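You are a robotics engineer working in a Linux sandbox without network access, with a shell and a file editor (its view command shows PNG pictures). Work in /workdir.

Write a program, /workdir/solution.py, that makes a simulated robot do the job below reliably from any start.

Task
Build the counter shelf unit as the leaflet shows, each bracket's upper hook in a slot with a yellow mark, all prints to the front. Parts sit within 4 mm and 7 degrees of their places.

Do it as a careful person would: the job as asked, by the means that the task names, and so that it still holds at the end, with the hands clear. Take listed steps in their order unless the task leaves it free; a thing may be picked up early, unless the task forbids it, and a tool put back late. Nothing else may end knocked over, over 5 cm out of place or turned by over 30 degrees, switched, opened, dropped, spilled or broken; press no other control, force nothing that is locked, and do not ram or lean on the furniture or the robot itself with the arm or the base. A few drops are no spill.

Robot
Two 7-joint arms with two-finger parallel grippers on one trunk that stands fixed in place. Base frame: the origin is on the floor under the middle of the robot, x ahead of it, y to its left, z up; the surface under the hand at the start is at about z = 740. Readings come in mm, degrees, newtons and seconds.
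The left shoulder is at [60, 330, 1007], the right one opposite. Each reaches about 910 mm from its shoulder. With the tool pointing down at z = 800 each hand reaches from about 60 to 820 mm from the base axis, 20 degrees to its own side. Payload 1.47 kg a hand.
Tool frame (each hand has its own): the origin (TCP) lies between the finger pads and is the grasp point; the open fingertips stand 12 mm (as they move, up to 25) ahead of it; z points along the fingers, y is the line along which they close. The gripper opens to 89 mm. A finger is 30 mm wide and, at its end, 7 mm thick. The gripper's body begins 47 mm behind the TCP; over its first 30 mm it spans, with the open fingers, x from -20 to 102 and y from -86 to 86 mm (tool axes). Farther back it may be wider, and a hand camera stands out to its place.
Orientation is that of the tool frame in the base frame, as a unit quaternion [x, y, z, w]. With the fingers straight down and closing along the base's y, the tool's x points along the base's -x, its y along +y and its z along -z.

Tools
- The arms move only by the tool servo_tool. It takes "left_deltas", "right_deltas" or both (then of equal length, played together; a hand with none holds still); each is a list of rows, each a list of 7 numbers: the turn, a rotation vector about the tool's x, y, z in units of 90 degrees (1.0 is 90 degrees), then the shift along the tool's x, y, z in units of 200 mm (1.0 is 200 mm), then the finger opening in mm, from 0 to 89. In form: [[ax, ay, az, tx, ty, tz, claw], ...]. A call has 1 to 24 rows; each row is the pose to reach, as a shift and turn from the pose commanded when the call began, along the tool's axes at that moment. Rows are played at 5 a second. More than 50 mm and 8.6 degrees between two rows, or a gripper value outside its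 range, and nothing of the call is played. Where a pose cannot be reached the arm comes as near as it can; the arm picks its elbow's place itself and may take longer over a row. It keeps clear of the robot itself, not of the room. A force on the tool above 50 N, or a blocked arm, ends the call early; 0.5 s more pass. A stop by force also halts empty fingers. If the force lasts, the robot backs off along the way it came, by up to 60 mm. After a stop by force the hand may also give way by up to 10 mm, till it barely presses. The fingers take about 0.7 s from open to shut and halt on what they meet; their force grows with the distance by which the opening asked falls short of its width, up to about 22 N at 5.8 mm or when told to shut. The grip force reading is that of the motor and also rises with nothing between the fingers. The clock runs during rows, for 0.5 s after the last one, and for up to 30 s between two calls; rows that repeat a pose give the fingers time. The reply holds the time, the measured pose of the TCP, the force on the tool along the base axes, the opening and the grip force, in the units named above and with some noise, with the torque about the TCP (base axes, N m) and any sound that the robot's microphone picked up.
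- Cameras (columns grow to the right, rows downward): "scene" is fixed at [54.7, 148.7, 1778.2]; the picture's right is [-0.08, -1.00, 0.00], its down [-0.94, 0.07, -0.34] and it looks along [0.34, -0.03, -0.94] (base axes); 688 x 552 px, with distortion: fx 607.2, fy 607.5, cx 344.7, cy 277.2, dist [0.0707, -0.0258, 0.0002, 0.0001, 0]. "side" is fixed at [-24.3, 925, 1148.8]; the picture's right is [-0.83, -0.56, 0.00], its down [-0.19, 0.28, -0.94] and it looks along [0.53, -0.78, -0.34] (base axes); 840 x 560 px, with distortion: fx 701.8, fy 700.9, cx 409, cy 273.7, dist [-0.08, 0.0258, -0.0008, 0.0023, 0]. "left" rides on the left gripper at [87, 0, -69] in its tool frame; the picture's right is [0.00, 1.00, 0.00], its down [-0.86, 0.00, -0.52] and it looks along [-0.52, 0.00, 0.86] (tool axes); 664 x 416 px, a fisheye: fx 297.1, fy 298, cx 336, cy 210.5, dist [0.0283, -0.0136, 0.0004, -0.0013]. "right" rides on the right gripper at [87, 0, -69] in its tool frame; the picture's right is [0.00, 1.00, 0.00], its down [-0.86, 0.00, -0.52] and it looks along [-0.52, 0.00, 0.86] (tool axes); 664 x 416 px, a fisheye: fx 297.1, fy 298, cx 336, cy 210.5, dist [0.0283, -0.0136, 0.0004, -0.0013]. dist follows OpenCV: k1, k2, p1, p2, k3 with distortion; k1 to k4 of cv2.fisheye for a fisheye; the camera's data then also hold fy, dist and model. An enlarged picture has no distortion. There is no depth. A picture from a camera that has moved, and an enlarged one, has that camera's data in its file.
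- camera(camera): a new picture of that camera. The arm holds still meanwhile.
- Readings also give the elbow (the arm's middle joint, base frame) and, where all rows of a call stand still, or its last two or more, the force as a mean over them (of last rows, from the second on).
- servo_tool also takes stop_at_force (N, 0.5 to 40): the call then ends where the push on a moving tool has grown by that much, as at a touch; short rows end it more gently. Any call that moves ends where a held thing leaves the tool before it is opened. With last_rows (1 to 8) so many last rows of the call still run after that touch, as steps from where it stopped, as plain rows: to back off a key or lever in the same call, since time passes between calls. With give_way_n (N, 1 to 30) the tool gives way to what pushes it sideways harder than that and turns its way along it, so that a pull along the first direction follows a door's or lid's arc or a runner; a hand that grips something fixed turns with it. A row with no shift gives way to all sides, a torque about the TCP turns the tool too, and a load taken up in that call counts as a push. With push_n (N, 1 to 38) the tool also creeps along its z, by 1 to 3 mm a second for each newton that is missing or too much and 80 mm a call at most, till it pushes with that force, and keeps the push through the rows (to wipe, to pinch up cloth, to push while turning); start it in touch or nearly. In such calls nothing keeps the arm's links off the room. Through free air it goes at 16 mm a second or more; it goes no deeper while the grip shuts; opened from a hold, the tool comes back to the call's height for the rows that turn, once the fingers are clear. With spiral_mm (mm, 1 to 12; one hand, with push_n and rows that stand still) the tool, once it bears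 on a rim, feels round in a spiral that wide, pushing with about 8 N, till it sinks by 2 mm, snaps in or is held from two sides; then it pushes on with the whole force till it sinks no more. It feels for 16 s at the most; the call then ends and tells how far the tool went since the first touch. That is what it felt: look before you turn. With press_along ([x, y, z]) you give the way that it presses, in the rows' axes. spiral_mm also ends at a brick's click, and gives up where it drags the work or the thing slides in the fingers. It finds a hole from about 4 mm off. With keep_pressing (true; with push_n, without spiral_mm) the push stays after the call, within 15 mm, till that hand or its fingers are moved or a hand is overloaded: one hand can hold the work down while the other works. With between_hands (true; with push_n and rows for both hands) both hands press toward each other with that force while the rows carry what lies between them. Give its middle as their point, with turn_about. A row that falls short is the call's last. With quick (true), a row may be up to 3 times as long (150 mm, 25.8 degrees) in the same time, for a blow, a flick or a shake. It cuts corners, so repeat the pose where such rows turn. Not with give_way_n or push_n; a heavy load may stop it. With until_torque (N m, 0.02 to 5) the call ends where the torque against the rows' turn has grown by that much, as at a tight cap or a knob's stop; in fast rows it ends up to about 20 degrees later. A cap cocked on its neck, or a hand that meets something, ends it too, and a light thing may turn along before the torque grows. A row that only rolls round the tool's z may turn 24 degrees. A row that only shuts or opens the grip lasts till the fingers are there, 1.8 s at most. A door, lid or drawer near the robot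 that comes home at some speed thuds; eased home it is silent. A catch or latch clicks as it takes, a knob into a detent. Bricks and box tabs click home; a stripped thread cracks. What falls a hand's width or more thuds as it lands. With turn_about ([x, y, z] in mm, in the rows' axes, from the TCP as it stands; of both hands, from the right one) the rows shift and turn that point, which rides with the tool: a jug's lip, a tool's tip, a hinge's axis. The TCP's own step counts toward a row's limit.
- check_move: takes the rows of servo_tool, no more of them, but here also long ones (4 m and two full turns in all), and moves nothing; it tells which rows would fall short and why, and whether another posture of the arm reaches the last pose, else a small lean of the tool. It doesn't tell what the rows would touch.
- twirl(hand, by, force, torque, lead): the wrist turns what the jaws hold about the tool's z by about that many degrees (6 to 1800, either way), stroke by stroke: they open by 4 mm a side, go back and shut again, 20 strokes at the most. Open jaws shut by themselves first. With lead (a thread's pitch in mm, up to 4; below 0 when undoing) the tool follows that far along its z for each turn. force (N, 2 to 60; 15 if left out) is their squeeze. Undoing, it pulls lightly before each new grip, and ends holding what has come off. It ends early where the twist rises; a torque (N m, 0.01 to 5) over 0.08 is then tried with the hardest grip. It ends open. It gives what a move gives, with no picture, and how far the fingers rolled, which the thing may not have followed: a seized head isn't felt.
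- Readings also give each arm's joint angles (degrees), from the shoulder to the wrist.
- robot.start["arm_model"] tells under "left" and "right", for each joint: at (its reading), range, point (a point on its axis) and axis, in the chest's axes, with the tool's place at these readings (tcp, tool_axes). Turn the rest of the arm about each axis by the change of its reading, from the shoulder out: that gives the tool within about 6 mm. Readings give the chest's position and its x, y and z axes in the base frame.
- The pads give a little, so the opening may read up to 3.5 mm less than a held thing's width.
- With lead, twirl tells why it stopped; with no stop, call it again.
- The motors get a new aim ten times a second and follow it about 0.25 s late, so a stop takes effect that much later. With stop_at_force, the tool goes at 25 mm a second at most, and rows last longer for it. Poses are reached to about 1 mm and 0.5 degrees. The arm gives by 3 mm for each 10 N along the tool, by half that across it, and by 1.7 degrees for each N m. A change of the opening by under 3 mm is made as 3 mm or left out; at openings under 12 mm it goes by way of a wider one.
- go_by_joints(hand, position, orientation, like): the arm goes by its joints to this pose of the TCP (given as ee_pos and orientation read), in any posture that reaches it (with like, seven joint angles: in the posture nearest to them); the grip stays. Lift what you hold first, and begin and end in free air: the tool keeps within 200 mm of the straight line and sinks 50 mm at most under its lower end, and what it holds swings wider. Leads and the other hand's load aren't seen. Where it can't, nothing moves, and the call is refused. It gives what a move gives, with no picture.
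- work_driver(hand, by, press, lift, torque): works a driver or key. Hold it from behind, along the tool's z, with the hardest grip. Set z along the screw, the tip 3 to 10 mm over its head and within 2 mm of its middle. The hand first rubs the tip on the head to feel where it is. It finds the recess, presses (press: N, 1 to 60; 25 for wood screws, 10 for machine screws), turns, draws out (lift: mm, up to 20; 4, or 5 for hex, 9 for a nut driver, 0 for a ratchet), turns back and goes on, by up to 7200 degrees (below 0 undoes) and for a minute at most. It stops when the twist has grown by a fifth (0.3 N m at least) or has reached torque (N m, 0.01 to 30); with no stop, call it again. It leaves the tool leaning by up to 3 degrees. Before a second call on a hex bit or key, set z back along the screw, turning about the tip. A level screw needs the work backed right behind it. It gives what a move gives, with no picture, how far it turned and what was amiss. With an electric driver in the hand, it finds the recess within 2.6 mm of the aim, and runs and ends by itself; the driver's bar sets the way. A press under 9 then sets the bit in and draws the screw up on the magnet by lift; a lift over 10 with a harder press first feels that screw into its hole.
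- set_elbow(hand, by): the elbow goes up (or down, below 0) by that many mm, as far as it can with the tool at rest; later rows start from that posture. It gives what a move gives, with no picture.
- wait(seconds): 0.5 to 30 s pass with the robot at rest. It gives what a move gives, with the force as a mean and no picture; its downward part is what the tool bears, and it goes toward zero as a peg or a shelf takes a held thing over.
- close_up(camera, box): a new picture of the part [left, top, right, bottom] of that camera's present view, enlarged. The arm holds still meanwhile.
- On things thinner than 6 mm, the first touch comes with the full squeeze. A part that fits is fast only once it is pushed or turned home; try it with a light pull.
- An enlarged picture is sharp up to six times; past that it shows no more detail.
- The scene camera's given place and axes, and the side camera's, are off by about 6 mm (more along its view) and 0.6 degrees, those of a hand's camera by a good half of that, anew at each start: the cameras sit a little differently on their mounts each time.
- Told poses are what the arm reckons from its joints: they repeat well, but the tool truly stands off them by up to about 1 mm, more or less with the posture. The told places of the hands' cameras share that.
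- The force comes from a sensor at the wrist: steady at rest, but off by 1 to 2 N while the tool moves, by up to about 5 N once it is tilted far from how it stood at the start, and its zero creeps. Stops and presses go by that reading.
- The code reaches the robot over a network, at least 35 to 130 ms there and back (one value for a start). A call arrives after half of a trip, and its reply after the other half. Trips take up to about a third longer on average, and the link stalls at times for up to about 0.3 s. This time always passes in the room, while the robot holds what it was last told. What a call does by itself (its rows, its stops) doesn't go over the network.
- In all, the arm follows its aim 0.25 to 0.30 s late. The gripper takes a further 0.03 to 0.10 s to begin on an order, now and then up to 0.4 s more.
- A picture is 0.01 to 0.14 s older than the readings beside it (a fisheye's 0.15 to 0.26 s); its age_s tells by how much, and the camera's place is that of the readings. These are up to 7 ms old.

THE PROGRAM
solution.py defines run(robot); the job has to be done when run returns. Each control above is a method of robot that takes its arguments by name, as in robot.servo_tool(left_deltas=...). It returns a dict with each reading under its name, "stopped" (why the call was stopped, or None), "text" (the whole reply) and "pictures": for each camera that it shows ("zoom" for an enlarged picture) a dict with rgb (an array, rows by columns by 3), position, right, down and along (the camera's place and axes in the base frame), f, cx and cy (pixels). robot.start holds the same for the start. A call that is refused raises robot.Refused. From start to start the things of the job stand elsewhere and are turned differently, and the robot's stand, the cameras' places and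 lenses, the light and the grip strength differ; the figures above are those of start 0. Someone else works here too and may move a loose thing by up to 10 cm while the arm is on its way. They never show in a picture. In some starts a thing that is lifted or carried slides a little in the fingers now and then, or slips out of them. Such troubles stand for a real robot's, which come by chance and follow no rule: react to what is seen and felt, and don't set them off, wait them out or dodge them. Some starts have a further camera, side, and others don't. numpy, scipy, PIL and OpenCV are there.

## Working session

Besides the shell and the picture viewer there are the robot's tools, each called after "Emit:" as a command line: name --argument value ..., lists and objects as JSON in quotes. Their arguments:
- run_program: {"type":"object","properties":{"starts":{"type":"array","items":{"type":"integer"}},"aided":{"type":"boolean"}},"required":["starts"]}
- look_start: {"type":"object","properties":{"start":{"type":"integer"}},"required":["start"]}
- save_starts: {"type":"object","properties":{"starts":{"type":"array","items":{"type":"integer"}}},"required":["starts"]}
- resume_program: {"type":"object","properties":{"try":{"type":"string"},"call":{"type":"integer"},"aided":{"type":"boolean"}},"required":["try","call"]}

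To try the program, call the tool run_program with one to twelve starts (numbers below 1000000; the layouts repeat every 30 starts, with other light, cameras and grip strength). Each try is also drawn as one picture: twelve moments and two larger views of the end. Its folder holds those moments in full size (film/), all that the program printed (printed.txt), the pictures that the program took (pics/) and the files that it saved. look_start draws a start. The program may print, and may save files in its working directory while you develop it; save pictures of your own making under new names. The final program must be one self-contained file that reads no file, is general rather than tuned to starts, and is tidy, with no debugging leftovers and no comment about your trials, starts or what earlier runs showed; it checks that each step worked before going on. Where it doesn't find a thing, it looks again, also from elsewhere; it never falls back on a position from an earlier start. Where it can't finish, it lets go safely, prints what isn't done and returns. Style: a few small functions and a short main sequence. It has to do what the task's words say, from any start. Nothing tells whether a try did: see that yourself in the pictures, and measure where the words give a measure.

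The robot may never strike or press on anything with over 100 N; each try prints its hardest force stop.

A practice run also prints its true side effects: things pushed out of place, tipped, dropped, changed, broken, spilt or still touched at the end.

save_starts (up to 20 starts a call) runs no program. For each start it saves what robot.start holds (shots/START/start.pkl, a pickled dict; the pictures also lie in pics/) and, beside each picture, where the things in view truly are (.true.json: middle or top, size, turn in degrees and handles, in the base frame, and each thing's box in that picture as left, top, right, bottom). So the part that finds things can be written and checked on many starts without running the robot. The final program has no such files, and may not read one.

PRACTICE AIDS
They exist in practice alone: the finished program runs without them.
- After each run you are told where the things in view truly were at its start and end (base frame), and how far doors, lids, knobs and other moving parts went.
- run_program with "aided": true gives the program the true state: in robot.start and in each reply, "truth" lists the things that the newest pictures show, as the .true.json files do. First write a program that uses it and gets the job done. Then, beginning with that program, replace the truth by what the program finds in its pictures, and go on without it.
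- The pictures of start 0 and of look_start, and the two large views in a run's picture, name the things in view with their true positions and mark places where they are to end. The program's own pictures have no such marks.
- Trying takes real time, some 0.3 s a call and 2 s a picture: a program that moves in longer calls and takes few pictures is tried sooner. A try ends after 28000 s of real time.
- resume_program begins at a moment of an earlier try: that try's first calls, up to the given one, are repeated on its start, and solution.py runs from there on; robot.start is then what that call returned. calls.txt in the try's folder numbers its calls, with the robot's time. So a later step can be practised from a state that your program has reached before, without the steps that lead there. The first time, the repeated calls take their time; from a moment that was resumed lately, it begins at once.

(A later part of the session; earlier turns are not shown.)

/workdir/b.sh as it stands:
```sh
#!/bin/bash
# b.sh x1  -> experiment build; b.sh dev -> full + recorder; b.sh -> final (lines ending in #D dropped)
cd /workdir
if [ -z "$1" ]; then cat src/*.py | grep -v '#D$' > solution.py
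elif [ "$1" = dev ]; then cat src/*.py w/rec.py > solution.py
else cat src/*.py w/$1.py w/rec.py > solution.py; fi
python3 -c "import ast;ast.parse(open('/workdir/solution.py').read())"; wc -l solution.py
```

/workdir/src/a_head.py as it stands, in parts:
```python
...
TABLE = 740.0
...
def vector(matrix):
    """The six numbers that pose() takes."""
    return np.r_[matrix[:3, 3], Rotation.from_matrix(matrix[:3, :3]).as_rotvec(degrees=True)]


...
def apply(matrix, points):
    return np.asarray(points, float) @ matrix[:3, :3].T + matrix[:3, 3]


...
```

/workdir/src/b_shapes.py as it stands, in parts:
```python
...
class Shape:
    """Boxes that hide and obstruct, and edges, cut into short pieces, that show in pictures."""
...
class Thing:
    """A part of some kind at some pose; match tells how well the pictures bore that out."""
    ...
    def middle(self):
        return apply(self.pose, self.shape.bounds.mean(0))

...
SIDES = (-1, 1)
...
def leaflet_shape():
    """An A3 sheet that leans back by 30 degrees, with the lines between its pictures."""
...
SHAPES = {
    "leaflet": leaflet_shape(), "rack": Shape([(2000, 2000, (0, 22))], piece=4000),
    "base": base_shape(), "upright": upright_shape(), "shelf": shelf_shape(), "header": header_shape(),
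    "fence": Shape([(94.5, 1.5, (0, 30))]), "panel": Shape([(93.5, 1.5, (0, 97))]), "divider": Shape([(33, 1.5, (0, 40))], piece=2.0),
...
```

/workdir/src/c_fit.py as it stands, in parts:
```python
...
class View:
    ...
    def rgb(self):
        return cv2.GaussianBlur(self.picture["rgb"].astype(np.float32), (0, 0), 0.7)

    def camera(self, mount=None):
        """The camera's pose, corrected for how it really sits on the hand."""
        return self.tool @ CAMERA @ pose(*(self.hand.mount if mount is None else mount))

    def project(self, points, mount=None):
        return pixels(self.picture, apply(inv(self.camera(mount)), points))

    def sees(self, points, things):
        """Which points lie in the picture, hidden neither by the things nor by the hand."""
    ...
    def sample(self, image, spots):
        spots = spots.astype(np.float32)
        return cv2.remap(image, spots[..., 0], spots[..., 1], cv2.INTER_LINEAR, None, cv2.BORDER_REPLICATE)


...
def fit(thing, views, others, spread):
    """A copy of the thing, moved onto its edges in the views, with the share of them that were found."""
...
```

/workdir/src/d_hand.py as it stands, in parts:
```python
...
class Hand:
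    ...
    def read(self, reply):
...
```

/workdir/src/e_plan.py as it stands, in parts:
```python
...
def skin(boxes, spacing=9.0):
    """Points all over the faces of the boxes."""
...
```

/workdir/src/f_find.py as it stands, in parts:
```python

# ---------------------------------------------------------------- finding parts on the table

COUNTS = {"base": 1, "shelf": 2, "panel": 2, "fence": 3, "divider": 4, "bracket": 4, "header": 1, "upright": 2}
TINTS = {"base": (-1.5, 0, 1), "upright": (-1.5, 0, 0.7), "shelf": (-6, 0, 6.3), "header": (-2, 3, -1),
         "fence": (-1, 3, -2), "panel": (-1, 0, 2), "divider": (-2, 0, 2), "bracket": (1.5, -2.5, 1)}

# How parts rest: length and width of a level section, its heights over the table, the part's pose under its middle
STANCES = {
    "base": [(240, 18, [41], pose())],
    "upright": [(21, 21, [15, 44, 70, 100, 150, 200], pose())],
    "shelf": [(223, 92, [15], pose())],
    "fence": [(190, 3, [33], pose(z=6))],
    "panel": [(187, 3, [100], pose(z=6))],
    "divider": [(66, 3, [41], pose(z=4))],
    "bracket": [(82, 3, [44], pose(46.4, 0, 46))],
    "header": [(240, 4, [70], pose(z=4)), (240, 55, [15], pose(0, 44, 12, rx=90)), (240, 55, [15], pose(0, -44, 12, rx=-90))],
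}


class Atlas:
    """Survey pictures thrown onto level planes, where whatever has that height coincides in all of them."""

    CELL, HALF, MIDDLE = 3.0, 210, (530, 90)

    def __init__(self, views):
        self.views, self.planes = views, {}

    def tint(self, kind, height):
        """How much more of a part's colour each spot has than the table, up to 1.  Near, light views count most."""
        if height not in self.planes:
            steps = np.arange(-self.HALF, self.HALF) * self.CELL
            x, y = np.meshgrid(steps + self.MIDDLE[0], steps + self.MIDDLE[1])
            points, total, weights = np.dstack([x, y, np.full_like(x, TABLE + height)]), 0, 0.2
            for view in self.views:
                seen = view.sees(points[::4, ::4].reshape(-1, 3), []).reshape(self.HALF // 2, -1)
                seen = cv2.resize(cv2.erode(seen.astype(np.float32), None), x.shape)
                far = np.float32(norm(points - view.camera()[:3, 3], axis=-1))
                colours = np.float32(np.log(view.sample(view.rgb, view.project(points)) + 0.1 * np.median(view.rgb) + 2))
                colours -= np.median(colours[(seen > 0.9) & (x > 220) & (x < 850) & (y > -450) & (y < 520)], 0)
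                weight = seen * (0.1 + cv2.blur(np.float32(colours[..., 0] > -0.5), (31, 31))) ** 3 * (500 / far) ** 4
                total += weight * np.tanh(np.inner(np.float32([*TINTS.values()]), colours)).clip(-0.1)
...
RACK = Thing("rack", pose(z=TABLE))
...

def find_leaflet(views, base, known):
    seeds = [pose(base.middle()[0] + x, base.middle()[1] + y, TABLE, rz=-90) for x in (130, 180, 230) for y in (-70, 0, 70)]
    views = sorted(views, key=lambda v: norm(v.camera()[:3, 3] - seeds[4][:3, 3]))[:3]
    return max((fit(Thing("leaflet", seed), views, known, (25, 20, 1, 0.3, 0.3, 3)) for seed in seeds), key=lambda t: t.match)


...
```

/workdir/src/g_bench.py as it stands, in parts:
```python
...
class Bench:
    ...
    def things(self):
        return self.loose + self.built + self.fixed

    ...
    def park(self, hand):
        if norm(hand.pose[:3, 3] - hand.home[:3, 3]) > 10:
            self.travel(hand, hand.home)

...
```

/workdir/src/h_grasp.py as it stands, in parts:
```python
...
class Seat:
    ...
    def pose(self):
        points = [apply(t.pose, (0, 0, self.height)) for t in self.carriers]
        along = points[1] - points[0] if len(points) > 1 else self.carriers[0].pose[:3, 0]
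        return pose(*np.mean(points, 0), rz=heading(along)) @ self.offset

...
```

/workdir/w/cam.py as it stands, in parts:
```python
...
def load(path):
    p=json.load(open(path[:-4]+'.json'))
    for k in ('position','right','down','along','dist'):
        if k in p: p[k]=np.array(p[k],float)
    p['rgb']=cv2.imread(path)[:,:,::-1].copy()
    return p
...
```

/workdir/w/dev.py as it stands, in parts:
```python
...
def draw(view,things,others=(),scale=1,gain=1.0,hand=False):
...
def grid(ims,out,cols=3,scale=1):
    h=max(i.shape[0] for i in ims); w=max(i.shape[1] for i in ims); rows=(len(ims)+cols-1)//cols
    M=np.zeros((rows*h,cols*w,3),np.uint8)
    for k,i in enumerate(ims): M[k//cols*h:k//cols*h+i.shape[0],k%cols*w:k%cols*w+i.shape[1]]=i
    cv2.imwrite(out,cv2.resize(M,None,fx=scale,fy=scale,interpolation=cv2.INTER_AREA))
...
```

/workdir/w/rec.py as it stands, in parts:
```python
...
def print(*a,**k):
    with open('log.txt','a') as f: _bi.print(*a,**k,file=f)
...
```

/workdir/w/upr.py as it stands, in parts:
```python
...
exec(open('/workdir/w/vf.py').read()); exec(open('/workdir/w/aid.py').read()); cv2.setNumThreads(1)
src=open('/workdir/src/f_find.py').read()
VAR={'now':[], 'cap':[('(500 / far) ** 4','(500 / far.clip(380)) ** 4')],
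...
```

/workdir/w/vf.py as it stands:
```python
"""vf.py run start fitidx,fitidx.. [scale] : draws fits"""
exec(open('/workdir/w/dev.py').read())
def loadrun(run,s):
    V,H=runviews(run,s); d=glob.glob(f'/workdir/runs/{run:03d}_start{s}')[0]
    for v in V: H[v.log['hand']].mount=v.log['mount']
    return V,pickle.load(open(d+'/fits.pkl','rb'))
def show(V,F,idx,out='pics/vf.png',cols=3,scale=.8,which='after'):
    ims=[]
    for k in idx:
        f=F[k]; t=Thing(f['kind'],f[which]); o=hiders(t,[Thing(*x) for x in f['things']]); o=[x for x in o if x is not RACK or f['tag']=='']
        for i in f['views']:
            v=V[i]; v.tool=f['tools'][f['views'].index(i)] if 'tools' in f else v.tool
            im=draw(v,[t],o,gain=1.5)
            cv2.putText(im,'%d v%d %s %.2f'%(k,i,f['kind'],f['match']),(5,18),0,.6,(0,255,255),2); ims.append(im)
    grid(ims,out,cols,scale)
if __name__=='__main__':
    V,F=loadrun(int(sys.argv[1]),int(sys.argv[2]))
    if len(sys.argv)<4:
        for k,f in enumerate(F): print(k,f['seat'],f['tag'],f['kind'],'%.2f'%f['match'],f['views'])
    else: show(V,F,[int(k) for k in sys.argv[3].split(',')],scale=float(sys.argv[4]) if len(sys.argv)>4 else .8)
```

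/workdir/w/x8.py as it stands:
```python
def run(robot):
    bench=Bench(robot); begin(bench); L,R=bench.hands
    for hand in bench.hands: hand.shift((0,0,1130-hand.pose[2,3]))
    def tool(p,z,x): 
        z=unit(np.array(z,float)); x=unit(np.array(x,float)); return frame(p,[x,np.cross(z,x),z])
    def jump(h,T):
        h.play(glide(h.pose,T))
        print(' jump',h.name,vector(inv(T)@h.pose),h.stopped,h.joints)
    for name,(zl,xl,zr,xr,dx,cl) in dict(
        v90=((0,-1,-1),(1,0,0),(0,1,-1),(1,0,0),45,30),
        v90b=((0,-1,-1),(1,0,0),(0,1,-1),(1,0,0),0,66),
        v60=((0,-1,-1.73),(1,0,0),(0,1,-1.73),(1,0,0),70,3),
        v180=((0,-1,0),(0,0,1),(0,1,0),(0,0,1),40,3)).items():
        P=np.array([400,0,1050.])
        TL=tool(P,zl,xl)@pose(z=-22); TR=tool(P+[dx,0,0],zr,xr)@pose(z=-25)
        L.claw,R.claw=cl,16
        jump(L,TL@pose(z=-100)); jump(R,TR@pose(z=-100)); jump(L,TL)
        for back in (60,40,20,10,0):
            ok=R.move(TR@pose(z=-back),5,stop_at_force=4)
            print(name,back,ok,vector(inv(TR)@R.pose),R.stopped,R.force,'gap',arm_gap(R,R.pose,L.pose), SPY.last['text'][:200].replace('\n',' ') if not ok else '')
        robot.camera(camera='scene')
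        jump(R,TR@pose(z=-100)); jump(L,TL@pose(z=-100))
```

View /workdir/pics/a.png

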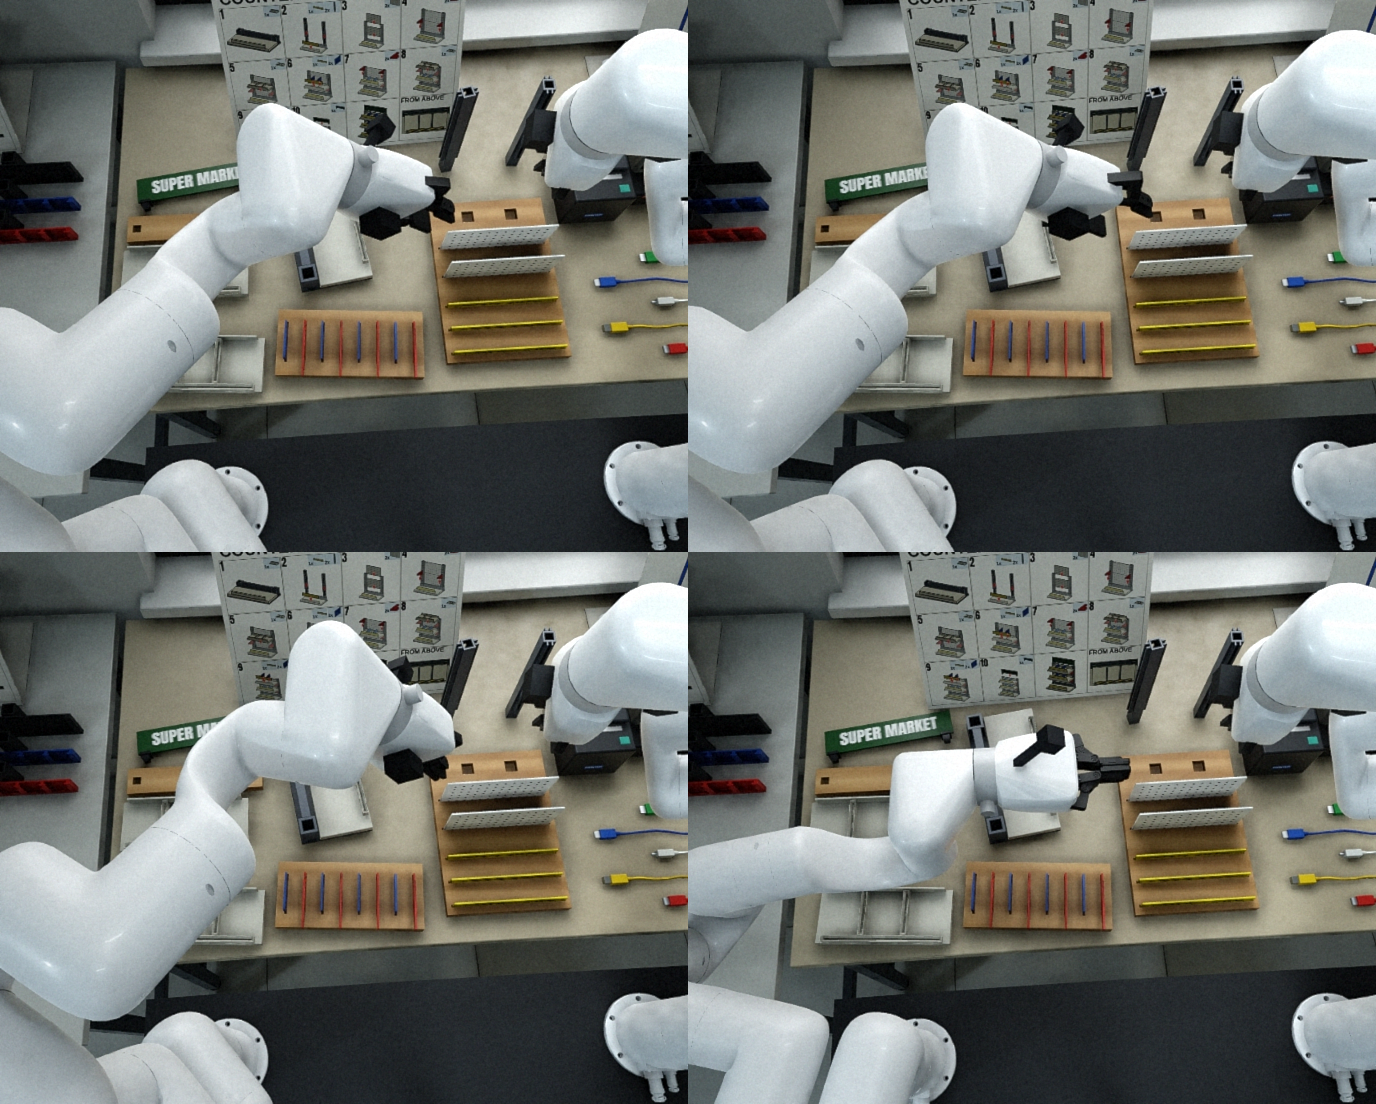

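```bash
cd /workdir; python3 - <<'EOF'
s=open('w/x8.py').read()
s=s.replace("    def tool(p,z,x)","    for hand in bench.hands: bench.park(hand); print(hand.name,hand.joints)\n    def tool(p,z,x)")
s=s.replace("SPY.last['text'][:200]","SPY.last['text'][-250:]")
open('w/x8.py','w').write(s)
EOF
./b.sh x8
```

```text
1447 solution.py
```

Emit:
run_program --starts '[0]'

```text
start 0: the program ran to its end; ended at 90 s after 50 calls; force stops 0; side effects: none; picture: runs/029_start0/film.png
truly, at the start (base frame, mm): shelf base middle [544.0, 154.0, 761.0], turned 8.0 degrees; slotted upright middle [651.0, -86.0, 856.0], turned 101.0 degrees; back panel middle [418.0, -147.0, 794.0], turned -90.0 degrees; slotted upright middle [655.0, -214.0, 856.0], turned -4.0 degrees; back panel middle [473.0, -147.0, 794.0], turned -90.0 degrees; shelf bracket middle [303.0, 199.0, 765.0], turned -95.0 degrees; shelf divider middle [318.0, 230.0, 764.0], turned -5.0 degrees; shelf bracket middle [298.0, 137.0, 765.0], turned -95.0 degrees; shelf divider middle [313.0, 168.0, 764.0], turned -5.0 degrees; metal shelf middle [292.0, 381.0, 757.0], turned -94.0 degrees; price fence middle [322.0, -147.0, 761.0], turned -90.0 degrees; shelf bracket middle [293.0, 76.0, 765.0], turned -95.0 degrees; shelf divider middle [308.0, 106.0, 764.0], turned -5.0 degrees; shelf bracket middle [288.0, 14.0, 765.0], turned -95.0 degrees; shelf divider middle [303.0, 44.0, 764.0], turned -5.0 degrees; metal shelf middle [460.0, 406.0, 757.0], turned -91.0 degrees
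truly, at the end (base frame, mm): shelf base middle [544.0, 154.0, 761.0], turned 8.0 degrees; slotted upright middle [651.0, -86.0, 856.0], turned 101.0 degrees; back panel middle [418.0, -147.0, 794.0], turned -90.0 degrees; slotted upright middle [655.0, -214.0, 856.0], turned -4.0 degrees; back panel middle [473.0, -147.0, 794.0], turned -90.0 degrees; shelf bracket middle [303.0, 199.0, 765.0], turned -95.0 degrees; shelf divider middle [318.0, 230.0, 764.0], turned -5.0 degrees; shelf bracket middle [298.0, 137.0, 765.0], turned -95.0 degrees; shelf divider middle [313.0, 168.0, 764.0], turned -5.0 degrees; metal shelf middle [292.0, 381.0, 757.0], turned -94.0 degrees; price fence middle [322.0, -147.0, 761.0], turned -90.0 degrees; shelf bracket middle [293.0, 76.0, 765.0], turned -95.0 degrees; shelf divider middle [308.0, 106.0, 764.0], turned -5.0 degrees; shelf bracket middle [288.0, 14.0, 765.0], turned -95.0 degrees; shelf divider middle [303.0, 44.0, 764.0], turned -5.0 degrees; metal shelf middle [460.0, 406.0, 757.0], turned -91.0 degrees
```

```bash
cd /workdir; cat runs/029_start0/log.txt | cut -c1-420
```

```text
left [10.6, -6.2, -48.7, 87.2, -4.9, 92.0, 1.7]
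right [20.9, -7.8, -57.5, 87.1, -6.7, 92.0, 2.8]
 jump left [-2.   -1.13  0.8  -0.03 -0.13  0.32] None [40.0, -28.0, -19.5, 127.5, 36.0, 65.4, 9.5]
 jump right [-0.8   0.85  2.81 -0.23 -0.41 -0.08] None [50.6, -20.6, -31.2, 119.5, 34.8, 65.9, 8.3]
 jump left [-0.4  -0.78 -0.27  0.23 -0.11 -0.04] None [44.5, -20.2, -14.5, 133.0, 44.4, 50.9, 5.6]
v90 60 True [  0.1   -0.21 -59.36  -0.08  -0.02   0.26] None [0.1 0.  0.1] gap [99.02] 
v90 40 True [ -0.5   -0.07 -40.69  -0.08   0.36  -0.03] None [0.  0.1 0.1] gap [83.23] 
v90 20 True [  0.8   -0.   -19.97   0.18  -0.04  -0.11] None [ 0.  -0.1  0.2] gap [68.73] 
v90 10 True [ 0.1   0.07 -9.58  0.18 -0.04 -0.11] None [ 0.1 -0.2  0. ] gap [61.8] 
v90 0 True [-1.    0.28 -0.6  -0.33  0.    0.  ] None [ 0.  -0.2  0.1] gap [56.35] 
 jump right [1.1  0.42 0.83 0.03 0.03 0.36] None [51.2, -20.7, -31.8, 119.4, 34.6, 65.6, 8.8]
 jump left [0.4  1.06 1.72 0.08 0.   0.  ] None [41.2, -27.7, -20.1, 127.0, 35.5, 64.9, 10.4]
 jump left [-0.5   0.   -0.61  0.08  0.    0.  ] None [41.0, -28.0, -20.2, 127.1, 35.4, 65.3, 10.4]
 jump right [ 0.6  -0.57 -0.44 -0.08 -0.13 -0.32] None [48.7, -29.5, -26.1, 126.9, 31.5, 63.8, 12.9]
 jump left [ 1.   -0.21  0.01 -0.18  0.15 -0.06] None [45.7, -20.3, -15.5, 133.2, 44.4, 50.0, 5.7]
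v90b 60 True [ -0.8   -0.28 -60.42   0.03  -0.04  -0.11] None [ 0.2 -0.1 -0.1] gap [88.36] 
v90b 40 True [  0.4    0.28 -41.19   0.18   0.11  -0.04] None [ 0.1 -2.2  2.6] gap [70.04] 
   [23] stop: stopped in row 5 (right hand): the force on the tool changed by as much as was a
v90b 20 False [  0.3    1.27 -25.91   0.03  -0.34   0.39] stopped in row 5 (right hand): the force on the tool changed by as much as was asked (hand on the other arm); the commanded pose now lies on the row's line, as far along as the tool got [-0.1 -3.6  1.1] gap [56.17] [1.0, 0.0, 0.0001], [0.0, 1.0, 0.0001], [-0.0001, -0.0001, 1.0]] stopped in row 5 (right hand): the force on the tool changed by as much as was ask
   [24] stop: stopped in row 3 (right hand): the force on the tool changed by as much as was a
v90b 10 False [  0.8    0.92 -22.45   0.03   0.19   0.17] stopped in row 3 (right hand): the force on the tool changed by as much as was asked (hand on the other arm); the commanded pose now lies on the row's line, as far along as the tool got [-0.4 -3.3  0.9] gap [52.88] axes: [[1.0, 0.0, 0.0], [0.0, 1.0, 0.0001], [0.0, -0.0001, 1.0]] stopped in row 3 (right hand): the force on the tool changed by as much as was ask
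   [25] stop: stopped in row 4 (right hand): the force on the tool changed by as much as was a
v90b 0 False [  0.9    0.78 -17.5    0.28   0.43   0.44] stopped in row 4 (right hand): the force on the tool changed by as much as was asked (hand on the other arm); the commanded pose now lies on the row's line, as far along as the tool got [ 0.7 -3.2  0.2] gap [48.4]  chest axes: [[1.0, 0.0, 0.0], [0.0, 1.0, 0.0], [0.0, 0.0, 1.0]] stopped in row 4 (right hand): the force on the tool changed by as much as was asked
 jump right [-0.7  -1.13  1.82 -0.44 -0.28 -0.38] None [47.3, -29.1, -24.8, 126.9, 32.1, 64.1, 12.5]
 jump left [ 0.2  -5.59 -0.26 -0.18  0.51 -0.04] None [39.6, -28.4, -19.6, 128.2, 36.1, 64.8, 9.3]
 jump left [ 0.1   0.46 -0.29  0.37 -0.22 -0.06] None [38.9, -20.3, -11.1, 113.5, 23.2, 73.3, 23.9]
 jump right [ 0.6   0.02 -1.26  0.1  -0.14 -0.08] None [47.7, -8.4, -24.7, 101.1, 24.9, 75.6, 18.8]
 jump left [ 0.2  -0.39 -1.1  -0.1  -0.14  0.08] None [40.8, -16.2, -7.2, 124.3, 27.4, 57.4, 21.4]
v60 60 True [ -0.1   -0.17 -60.03   0.1   -0.14  -0.08] None [0.2 0.1 0.3] gap [103.5] 
v60 40 True [  0.     0.37 -39.9    0.1   -0.14  -0.08] None [-0.1  0.   0.1] gap [90.45] 
v60 20 True [ -0.5   -0.65 -20.48  -0.01   0.39   0.13] None [0.1 0.  0.1] gap [79.76] 
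v60 10 True [ 0.    0.53 -9.84 -0.01  0.05 -0.25] None [0.  0.1 0.1] gap [76.56] 
v60 0 True [-0.1  -0.31 -0.12  0.1  -0.22  0.06] None [0.  0.1 0.1] gap [73.81] 
 jump right [-0.3  -0.21  0.15 -0.37  0.06  0.22] None [45.8, -8.4, -22.7, 101.3, 24.7, 75.4, 19.3]
 jump left [ 0.   -0.47  0.91 -0.24  0.    0.  ] None [37.6, -20.6, -10.2, 114.3, 24.1, 72.7, 23.0]
 jump left [ 0.5   0.1   0.1   0.11 -0.11  0.23] None [83.1, -76.4, -77.9, 153.7, 27.0, 33.2, -102.5]
 jump right [-0.5  0.   0.4  0.   0.   0. ] None [89.4, -72.9, -81.0, 145.4, 29.9, 36.2, -105.8]
 jump left [ 0.   -0.6  -0.5  -0.29 -0.17 -0.29] None [105.9, -79.4, -77.4, 152.0, 31.7, 12.1, -105.8]
v180 60 True [  0.9   0.9 -59.9   0.    0.    0. ] None [0.1 0.3 0.6] gap [114.72] 
v180 40 True [  0.2   -0.7  -40.2   -0.11  -0.11   0.  ] None [0.2 0.1 0.3] gap [95.86] 
v180 20 True [ -0.7   0.2 -19.9   0.    0.    0. ] None [ 0.4 -0.1  0.3] gap [78.18] 
v180 10 True [ 0.7  0.4 -9.8  0.   0.   0. ] None [0.3 0.  0.2] gap [69.77] 
v180 0 True [-0.5 -0.5 -0.4  0.   0.   0. ] None [-0.1 -0.1  0.5] gap [61.71] 
 jump right [-0.4   0.1  -0.   -0.06  0.06 -0.06] None [89.4, -73.4, -81.0, 145.5, 29.1, 35.8, -105.1]
 jump left [-0.3   2.1   0.9   0.23 -0.    0.  ] None [83.0, -77.1, -78.1, 154.2, 26.5, 32.7, -102.3]
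calls 50 sim 89.5 real 45 cpu 0
```

```bash
cd /workdir
cat > w/t4.py <<'EOF'
__name__='x'; exec(open('/workdir/w/vf.py').read())
for s in (98,100,107):
    L=pickle.load(open(f'/workdir/runs/027_start{s}/views.pkl','rb'))
    first=[l['tool'] for l in L[:10]]
    same=[(i,k) for i,l in enumerate(L) for k,T in enumerate(first) if i>=10 and norm(T-l['tool'])<5]
    print(s,len(L),same,[ (k,L[k]['tag']) for k in (same[0][0],)], [vector(inv(first[k])@L[i]['tool']).round(1) for i,k in same[:3]])
EOF
python3 w/t4.py; grep -n "^[a-z ]*: \|^calls" runs/027_start{98,100,107}/log.txt | cut -c1-150; grep -h inspect runs/027_start{97,99,104}/log.txt | head -40
```

```text
98 130 [(58, 0), (59, 1), (60, 2), (61, 3), (62, 4), (63, 5), (64, 6), (65, 7), (66, 8), (67, 9), (80, 0), (81, 1), (82, 2), (83, 3), (84, 4), (85, 5), (86, 6), (87, 7), (88, 8), (89, 9), (110, 0), (111, 1), (112, 2), (113, 3), (114, 4), (115, 5), (116, 6), (117, 7), (118, 8), (119, 9)] [(58, 'lower panel')] [array([ 1.4,  1. ,  0.6,  0. , -0.3,  0. ]), array([ 0.2, -0.1, -0. ,  0.1,  0. ,  0. ]), array([-0.1,  0.8,  0.9,  0. ,  0.2,  0.5])]
100 143 [(68, 0), (69, 1), (70, 2), (71, 3), (72, 4), (73, 5), (74, 6), (75, 7), (76, 8), (77, 9), (93, 0), (94, 1), (95, 2), (96, 3), (97, 4), (98, 5), (99, 6), (100, 7), (101, 8), (102, 9), (123, 0), (124, 1), (125, 2), (126, 3), (127, 4), (128, 5), (129, 6), (130, 7), (131, 8), (132, 9)] [(68, 'lower panel')] [array([-0.2,  0.2,  2.4,  0.1,  0.2,  0.2]), array([ 0.7, -0.2,  1.9,  0.2, -0. ,  0. ]), array([-1.7, -0.7, -0.1,  0. ,  0.2, -0.1])]
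107 97 [(47, 0), (48, 1), (49, 2), (50, 3), (51, 4), (52, 5), (53, 6), (54, 7), (55, 8), (56, 9), (77, 0), (78, 1), (79, 2), (80, 3), (81, 4), (82, 5), (83, 6), (84, 7), (85, 8), (86, 9)] [(47, 'right upright')] [array([ 0.3,  0.7,  0.5,  0.3,  0.1, -0.3]), array([-1.3,  0.9,  0.5, -0.1, -0.3,  0.3]), array([ 1.5,  0.8,  0.9, -0.1,  0. ,  0.1])]
runs/027_start98/log.txt:61:lower panel: the panel slipped from the fingers
runs/027_start98/log.txt:84:upper panel: no panel is within reach
runs/027_start98/log.txt:86:upper panel: no panel is within reach
runs/027_start98/log.txt:88:upper panel: no panel is within reach
runs/027_start98/log.txt:90:upper panel: no panel is within reach
runs/027_start98/log.txt:92:upper panel: no panel is within reach
runs/027_start98/log.txt:94:upper panel: no panel is within reach
runs/027_start98/log.txt:97:    try: _run0(SPY)
runs/027_start98/log.txt:106:calls 599 sim 1027.9 real 1252 cpu 193
runs/027_start100/log.txt:26:left upright: the fingers did not get round the upright
runs/027_start100/log.txt:83:lower panel: the panel slipped from the fingers
runs/027_start100/log.txt:122:upper panel: no panel is within reach
runs/027_start100/log.txt:124:upper panel: no panel is within reach
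runs/027_start100/log.txt:126:upper panel: no panel is within reach
runs/027_start100/log.txt:128:upper panel: no panel is within reach
runs/027_start100/log.txt:130:upper panel: no panel is within reach
runs/027_start100/log.txt:132:upper panel: no panel is within reach
runs/027_start100/log.txt:135:    try: _run0(SPY)
runs/027_start100/log.txt:144:calls 688 sim 1174.4 real 1396 cpu 210
runs/027_start107/log.txt:46:right upright: the upright slipped from the fingers
runs/027_start107/log.txt:48:right upright: no upright is within reach
runs/027_start107/log.txt:50:right upright: no upright is within reach
runs/027_start107/log.txt:52:right upright: no upright is within reach
runs/027_start107/log.txt:54:right upright: no upright is within reach
runs/027_start107/log.txt:56:right upright: no upright is within reach
runs/027_start107/log.txt:59:    try: _run0(SPY)
runs/027_start107/log.txt:68:calls 411 sim 751.0 real 959 cpu 160
  inspect fence [(0.8, -0.27), (0.8, 0.27)]
  inspect upright [(0.68, 0.3), (0.35, -0.15), (0.63, -0.3), (0.36, 0.15)]
  inspect upright [(0.6, 0.15), (0.3, -0.15), (0.56, -0.15), (0.32, 0.15)]
  inspect bracket [(0.69, 0.0), (0.4, 0.0)]
  inspect bracket [(0.71, 0.0), (0.4, 0.0)]
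  inspect shelf [(0.51, 0.0), (0.48, 0.0)]
  inspect fence [(0.76, -0.3), (0.76, 0.3)]
  inspect bracket [(0.71, 0.0), (0.38, 0.0)]
  inspect bracket [(0.67, 0.0), (0.37, 0.0)]
  inspect shelf [(0.64, 0.0), (0.42, 0.0)]
  inspect fence [(0.74, -0.3), (0.74, 0.3)]
  inspect header [(0.55, -0.3), (0.54, 0.3)]
  inspect fence [(0.7, -0.3), (0.8, 0.3)]
  inspect upright [(0.7, 0.3), (0.39, 0.01), (0.64, -0.3), (0.38, -0.01)]
  inspect upright [(0.62, 0.3), (0.27, 0.15), (0.52, -0.3), (0.27, -0.15)]
  inspect bracket [(0.74, 0.0), (0.35, 0.0)]
  inspect bracket [(0.61, 0.0), (0.32, 0.0)]
  inspect shelf [(0.69, 0.0), (0.44, 0.0)]
  inspect fence [(0.76, -0.3), (0.77, 0.3)]
  inspect bracket [(0.74, 0.0), (0.37, 0.0)]
  inspect bracket [(0.73, 0.0), (0.39, 0.0)]
  inspect shelf [(0.68, 0.0), (0.43, 0.0)]
  inspect fence [(0.71, -0.3), (0.72, 0.3)]
  inspect header [(0.71, 0.3), (0.71, -0.3)]
  inspect fence [(0.76, -0.3), (0.76, 0.29)]
  inspect upright [(0.55, 0.3), (0.25, 0.15), (0.49, -0.3), (0.26, -0.15)]
  inspect upright [(0.59, 0.3), (0.3, 0.15), (0.56, -0.3), (0.32, -0.15)]
  inspect bracket [(0.73, 0.0), (0.31, 0.0)]
  inspect bracket [(0.72, 0.0), (0.34, 0.0)]
  inspect shelf [(0.6, 0.0), (0.42, 0.0)]
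  inspect fence [(0.8, -0.3), (0.8, 0.3)]
  inspect bracket [(0.6, 0.0), (0.31, 0.0)]
  inspect bracket [(0.73, 0.0), (0.33, 0.0)]
  inspect shelf [(0.55, 0.0), (0.37, 0.0)]
  inspect fence [(0.79, -0.27), (0.79, 0.27)]
  inspect header [(0.58, 0.3), (0.58, -0.3)]
```

```bash
cd /workdir; cat > w/t4.py <<'EOF'
__name__='x'; exec(open('/workdir/w/vf.py').read())
ims=[]
for s,i0,ks in ((98,58,(3,7,8)),(100,68,(2,3,7)),(107,47,(2,7,8))):
    V,F=loadrun(27,s)
    for k in ks[1:]:
        a,b=V[k],V[i0+k]
        la,lb=[np.log(cv2.GaussianBlur(v.rgb,(0,0),1)+0.1*np.median(v.rgb)+2) for v in (a,b)]
        d=lb-la; d-=np.median(d.reshape(-1,3),0)
        ims+=[draw(b,[],gain=1.3), cv2.cvtColor((norm(d,axis=-1)*400).clip(0,255).astype(np.uint8),cv2.COLOR_GRAY2BGR)]
grid(ims,'pics/a.png',4,0.75)
EOF
python3 w/t4.py
```

```text
(no output)
```

View /workdir/pics/a.png

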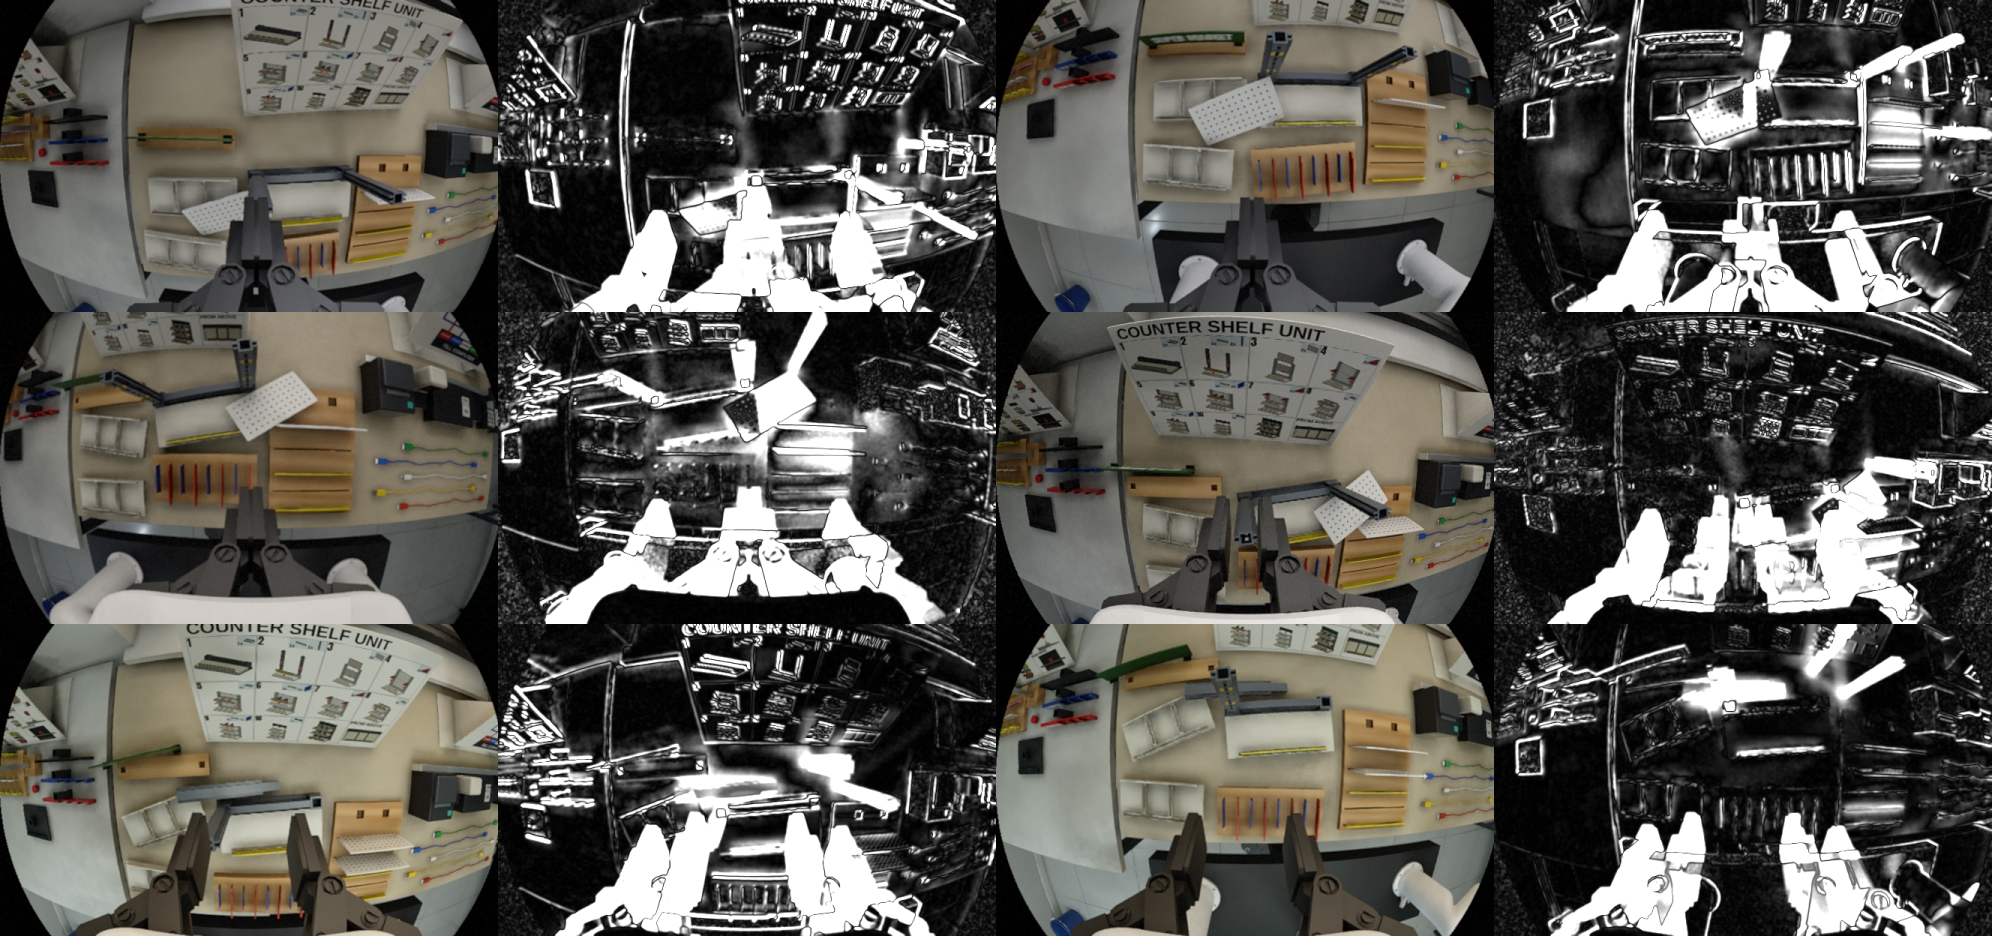

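```bash
cd /workdir; mkdir -p old; cp -r src old/src_027; python3 - <<'EOF'
s=open('src/b_shapes.py').read()
s=s.replace('''    "leaflet": leaflet_shape(), "rack": Shape([(2000, 2000, (0, 22))], piece=4000),
''','''    "leaflet": leaflet_shape(), "plate rack": Shape([(150.3, 105, (0, 17.5))], piece=6.0),
    "small rack": Shape([(126, 57.7, (0, 22))], piece=6.0), "holder": Shape([(122.2, 25, (0, 18.3))], piece=6.0),
''')
open('src/b_shapes.py','w').write(s)
s=open('src/f_find.py').read()
tail=s[s.index('def find_leaflet'):]
head='''
# ---------------------------------------------------------------- finding parts on the table

COUNTS = {"base": 1, "shelf": 2, "panel": 2, "fence": 3, "divider": 4, "bracket": 4, "header": 1, "upright": 2}
RACKS = ("plate rack", "small rack", "holder")
TINTS = {"base": (-1.5, 0, 1), "upright": (-1.5, 0, 0.7), "shelf": (-6, 0, 6.3), "header": (-2, 3, -1), "fence": (-1, 3, -2),
         "panel": (-1, 0, 2), "divider": (-2, 0, 2), "bracket": (1.5, -2.5, 1), **dict.fromkeys(RACKS, (3, 0, -3))}

# How parts rest: length and width of a level section, its heights over the table, the part's pose under its middle
STANCES = {
    "base": [(240, 18, [41], pose())],
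    "upright": [(21, 21, [70, 100, 150, 200, 225], pose())],
    "shelf": [(223, 92, [15], pose())],
    "fence": [(190, 3, [33], pose(z=6))],
    "panel": [(187, 3, [100], pose(z=6))],
    "divider": [(66, 3, [41], pose(z=4))],
    "bracket": [(82, 3, [44], pose(46.4, 0, 46))],
    "header": [(240, 4, [70], pose(z=4)), (240, 55, [15], pose(0, 44, 12, rx=90)), (240, 55, [15], pose(0, -44, 12, rx=-90))],
    "plate rack": [(300, 210, [18], pose())], "small rack": [(252, 115, [22], pose())], "holder": [(244, 50, [18], pose())],
}


def likeness(view, kind):
    """For each pixel, how much more of a part's colour it has than the table, up to 1, and how well it is lit."""
    table = view.project(np.mgrid[230:850:15, -450:520:15, TABLE:TABLE + 1].reshape(3, -1).T).astype(int)
    shown = np.zeros(view.rgb.shape[:2], np.uint8)
    shown[tuple(table.clip(0, np.subtract(shown.shape[::-1], 1)).T[::-1])] = 1
    colours = np.log(view.rgb + 0.1 * np.median(view.rgb) + 2)
    colours -= np.median(colours[shown * uncovered(view, []) > 0], 0)
    light = (0.1 + cv2.blur(np.float32(colours[..., 0] > -0.5), (65, 65))) ** 3
    return np.tanh(colours @ np.float32(TINTS[kind])).clip(-0.1), light


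def uncovered(view, things):
    """A mask of the picture without its rim, the fingers and the things."""
    mask, lens = np.zeros(view.rgb.shape[:2], np.uint8), view.picture
    cv2.circle(mask[4:-4, 4:-4], (int(lens["cx"]), int(lens["cy"])), int(1.07 * lens["f"]), 1, -1)
    for place, boxes in [view.blocks[0], *((t.pose, t.shape.boxes) for t in things)]:
        for low, high in boxes:
            spots = view.project(apply(place, skin([(low - 2, high + 2)], 30)))
            cv2.fillConvexPoly(mask, cv2.convexHull(np.int32(spots)), 0)
    return mask


class Atlas:
    """Survey pictures thrown onto level planes, where whatever has that height coincides in all of them."""

    CELL, HALF, MIDDLE = 3.0, 210, (530, 90)

    def __init__(self, views, kind, masked=()):
        self.layers = []
        for view in views:
            like, light = likeness(view, kind)
            weight = light * uncovered(view, masked)
            self.layers.append((view, np.dstack([like * weight, weight])))

    def plane(self, height):
        """How much each spot at a height over the table looks like the part.  Near views count most."""
        steps = np.arange(-self.HALF, self.HALF) * self.CELL
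        x, y = np.meshgrid(steps + self.MIDDLE[0], steps + self.MIDDLE[1])
        points, total = np.dstack([x, y, np.full_like(x, TABLE + height)]), np.float32([0, 0.2])
        for view, layer in self.layers:
            far = np.float32(norm(points - view.camera()[:3, 3], axis=-1, keepdims=True))
            total = total + view.sample(layer, view.project(points)) * (500 / far.clip(380)) ** 4
        return total[..., 0] / total[..., 1]

    def guesses(self, length, width, heights, count):
        """The frames on the table in which a rectangle of the part's colour stands out most, with scores."""
        tint = np.mean([self.plane(height) for height in heights], 0)
        found = []
        for yaw in np.arange(0, 180, max(2, 500 // length)):
            turn = cv2.getRotationMatrix2D((self.HALF, self.HALF), float(yaw), 1)
            score = standing_out(cv2.warpAffine(tint, turn, tint.shape), round(length / self.CELL), round(width / self.CELL))
            for row, column in np.argwhere((score == cv2.dilate(score, np.ones((7, 7)))) & (score > 0.06)):
                place = pose(*self.MIDDLE, TABLE, rz=yaw)
                place[:3, 3] = apply(place, [(column - self.HALF) * self.CELL, (row - self.HALF) * self.CELL, 0])
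                if 205 < place[0, 3] < 900 and -420 < place[1, 3] < 620:
                    found.append((score[row, column], place))
        best = []
        for score, place in sorted(found, key=lambda f: -f[0]):
            if len(best) < count and all(np.any(np.abs(apply(inv(b), place[:3, 3])[:2]) > (length / 2 + 8, width / 2 + 12))
                                         for _, b in best):
                best.append((score, place))
        return best


def standing_out(image, length, width):
    """By how much a rectangle about each pixel exceeds its four borders."""
    third = cv2.blur(image, (length // 3 | 1, width | 1))
    thirds = [np.roll(third, k * (length // 3), 1) for k in (-1, 0, 1)]
    side, end = cv2.blur(image, (length | 1, 3)), cv2.blur(image, (3, width | 1))
    borders = [np.roll(side, s * (width // 2 + 3), 0) for s in SIDES] + [np.roll(end, s * (length // 2 + 3), 1) for s in SIDES]
    worst = np.max([np.minimum(*pair) for pair in itertools.combinations(borders, 2)] if width > 6 else borders, 0)
    return (np.mean(thirds, 0) + np.min(thirds, 0) - np.mean(borders, 0) - worst) / 2


def hiders(thing, things):
    """What may hide a thing: all the others, but for another guess at the same thing."""
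    return [t for t in things if t.kind != thing.kind or norm(t.middle() - thing.middle()) > 12]


def resting_spread(thing, shift, turn):
    """How far off a resting thing may be, in its own axes."""
    upward = np.abs(thing.pose[2, :3]) > 0.8
    rise, lean = {"header": (5, 3), "panel": (0.7, (2.5, 0.3, 1)), "fence": (0.7, (1.5, 0.3, 1)),
                  "divider": (0.7, (1.5, 0.4, 1)), "bracket": (0.7, (1.5, 0.7, 1))}.get(thing.kind, (0.7, 0.3))
    return np.r_[np.where(upward, rise, shift), np.where(upward, turn, lean)]


def nearest_views(views, thing, count):
    points = apply(thing.pose, skin([thing.shape.bounds], 40))
    return sorted(views, key=lambda v: -v.sees(points, []).mean() ** 2 / norm(v.camera()[:3, 3] - thing.middle()))[:count]


def find_all(views, kind, count, known):
    """The best few things of a kind that rest in the usual way, clear of those already known."""
    atlas, found = Atlas(views, kind), []
    for length, width, heights, stance in STANCES[kind]:
        for score, place in atlas.guesses(length, width, heights, count + (5 if kind == "upright" else 3)):
            turns = {"upright": range(0, 360, 45), "base": (0, 180), "shelf": (0, 180), "bracket": (0, 180)}.get(kind, (0,))
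            if kind == "header" and width > 50:
                turns = 0, 180
            for turn in turns:
                guess = Thing(kind, place @ pose(rz=turn) @ stance)
                spread = resting_spread(guess, 6, 12) if kind == "upright" else resting_spread(guess, 4, 2)
                thing = fit(guess, nearest_views(views, guess, 5), hiders(guess, known), spread)
                found.append((thing.match + 0.5 * score, thing))
    chosen = []
    for merit, thing in sorted(found, key=lambda f: -f[0]):
        if merit > 0.48 and not any(overlap(thing, other) for other in known + chosen):
            chosen.append(thing)
            thing.merit = merit  #D
    return chosen[:count]


def overlap(a, b):
    """Whether the middle of either thing lies within the other, unless one is a part and the other a rack."""
    return (a.kind in RACKS) == (b.kind in RACKS) and any(
        np.all(np.abs(apply(inv(t.pose), u.middle()) - t.shape.bounds.mean(0)) < np.diff(t.shape.bounds, axis=0) / 2 + 8)
        for t, u in ((a, b), (b, a)))


'''
open('src/f_find.py','w').write(head+tail)
s=open('w/vf.py').read()
s=s.replace("; o=[x for x in o if x is not RACK or f['tag']=='']","")
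open('w/vf.py','w').write(s)
EOF
cat w/upr.py | head -30; ls runs/015_start30 runs/023_start61 | head -30
```

```text
"""rank of the true uprights among the guesses, for Atlas variants"""
__name__='x'; NMAX=10
exec(open('/workdir/w/vf.py').read()); exec(open('/workdir/w/aid.py').read()); cv2.setNumThreads(1)
src=open('/workdir/src/f_find.py').read()
VAR={'now':[], 'cap':[('(500 / far) ** 4','(500 / far.clip(380)) ** 4')],
     'capmin':[('(500 / far) ** 4','(500 / far.clip(380)) ** 4'),('tint = np.mean([self.tint(kind, height) for height in heights], 0)','tint = np.mean(np.sort([self.tint(kind, height) for height in heights], 0)[:4], 0)')],
     'hi':[('(500 / far) ** 4','(500 / far.clip(380)) ** 4'),('[15, 44, 70, 100, 150, 200]','[70, 100, 150, 200, 225]')]}
runs=[d for d in sorted(glob.glob('/workdir/runs/02[3-7]_*')) if '024' not in d and '025' not in d][int(sys.argv[1])::2]
for d in runs:
    run,s=int(d.split('/')[-1][:3]),int(d.split('start')[-1]); V,H=runviews(run,s)
    T=[t['centre'] for t in pickle.load(open(d+'/truth.pkl','rb')) if 'upright' in t['name']]; line='%d'%s
    for name,reps in VAR.items():
        x=src
        for a,b in reps: assert a in x; x=x.replace(a,b)
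        exec(x); A=Atlas(V); l,w,hs,st=STANCES['upright'][0]; G=A.guesses('upright',l,w,hs,40)
        line+='  '+name
        for c in T:
            k=[i for i,(sc,p) in enumerate(G) if norm(p[:2,3]-c[:2])<14]; line+=' %d/%.2f'%(k[0],G[k[0]][0]) if k else ' -'
    print(line,flush=True)
runs/015_start30:
calls.txt
film
film.png
pics
printed.txt
solution.py
truth.pkl
views.pkl

runs/023_start61:
calls.txt
film
film.png
fits.pkl
log.txt
pics
printed.txt
solution.py
state_bottom_fence.pkl
state_left_upright.pkl
state_lower_fence.pkl
state_lower_left_bracket.pkl
state_lower_left_divider.pkl
state_lower_panel.pkl
state_lower_right_bracket.pkl
state_lower_right_divider.pkl
state_lower_shelf.pkl
state_right_upright.pkl
state_upper_left_bracket.pkl
```

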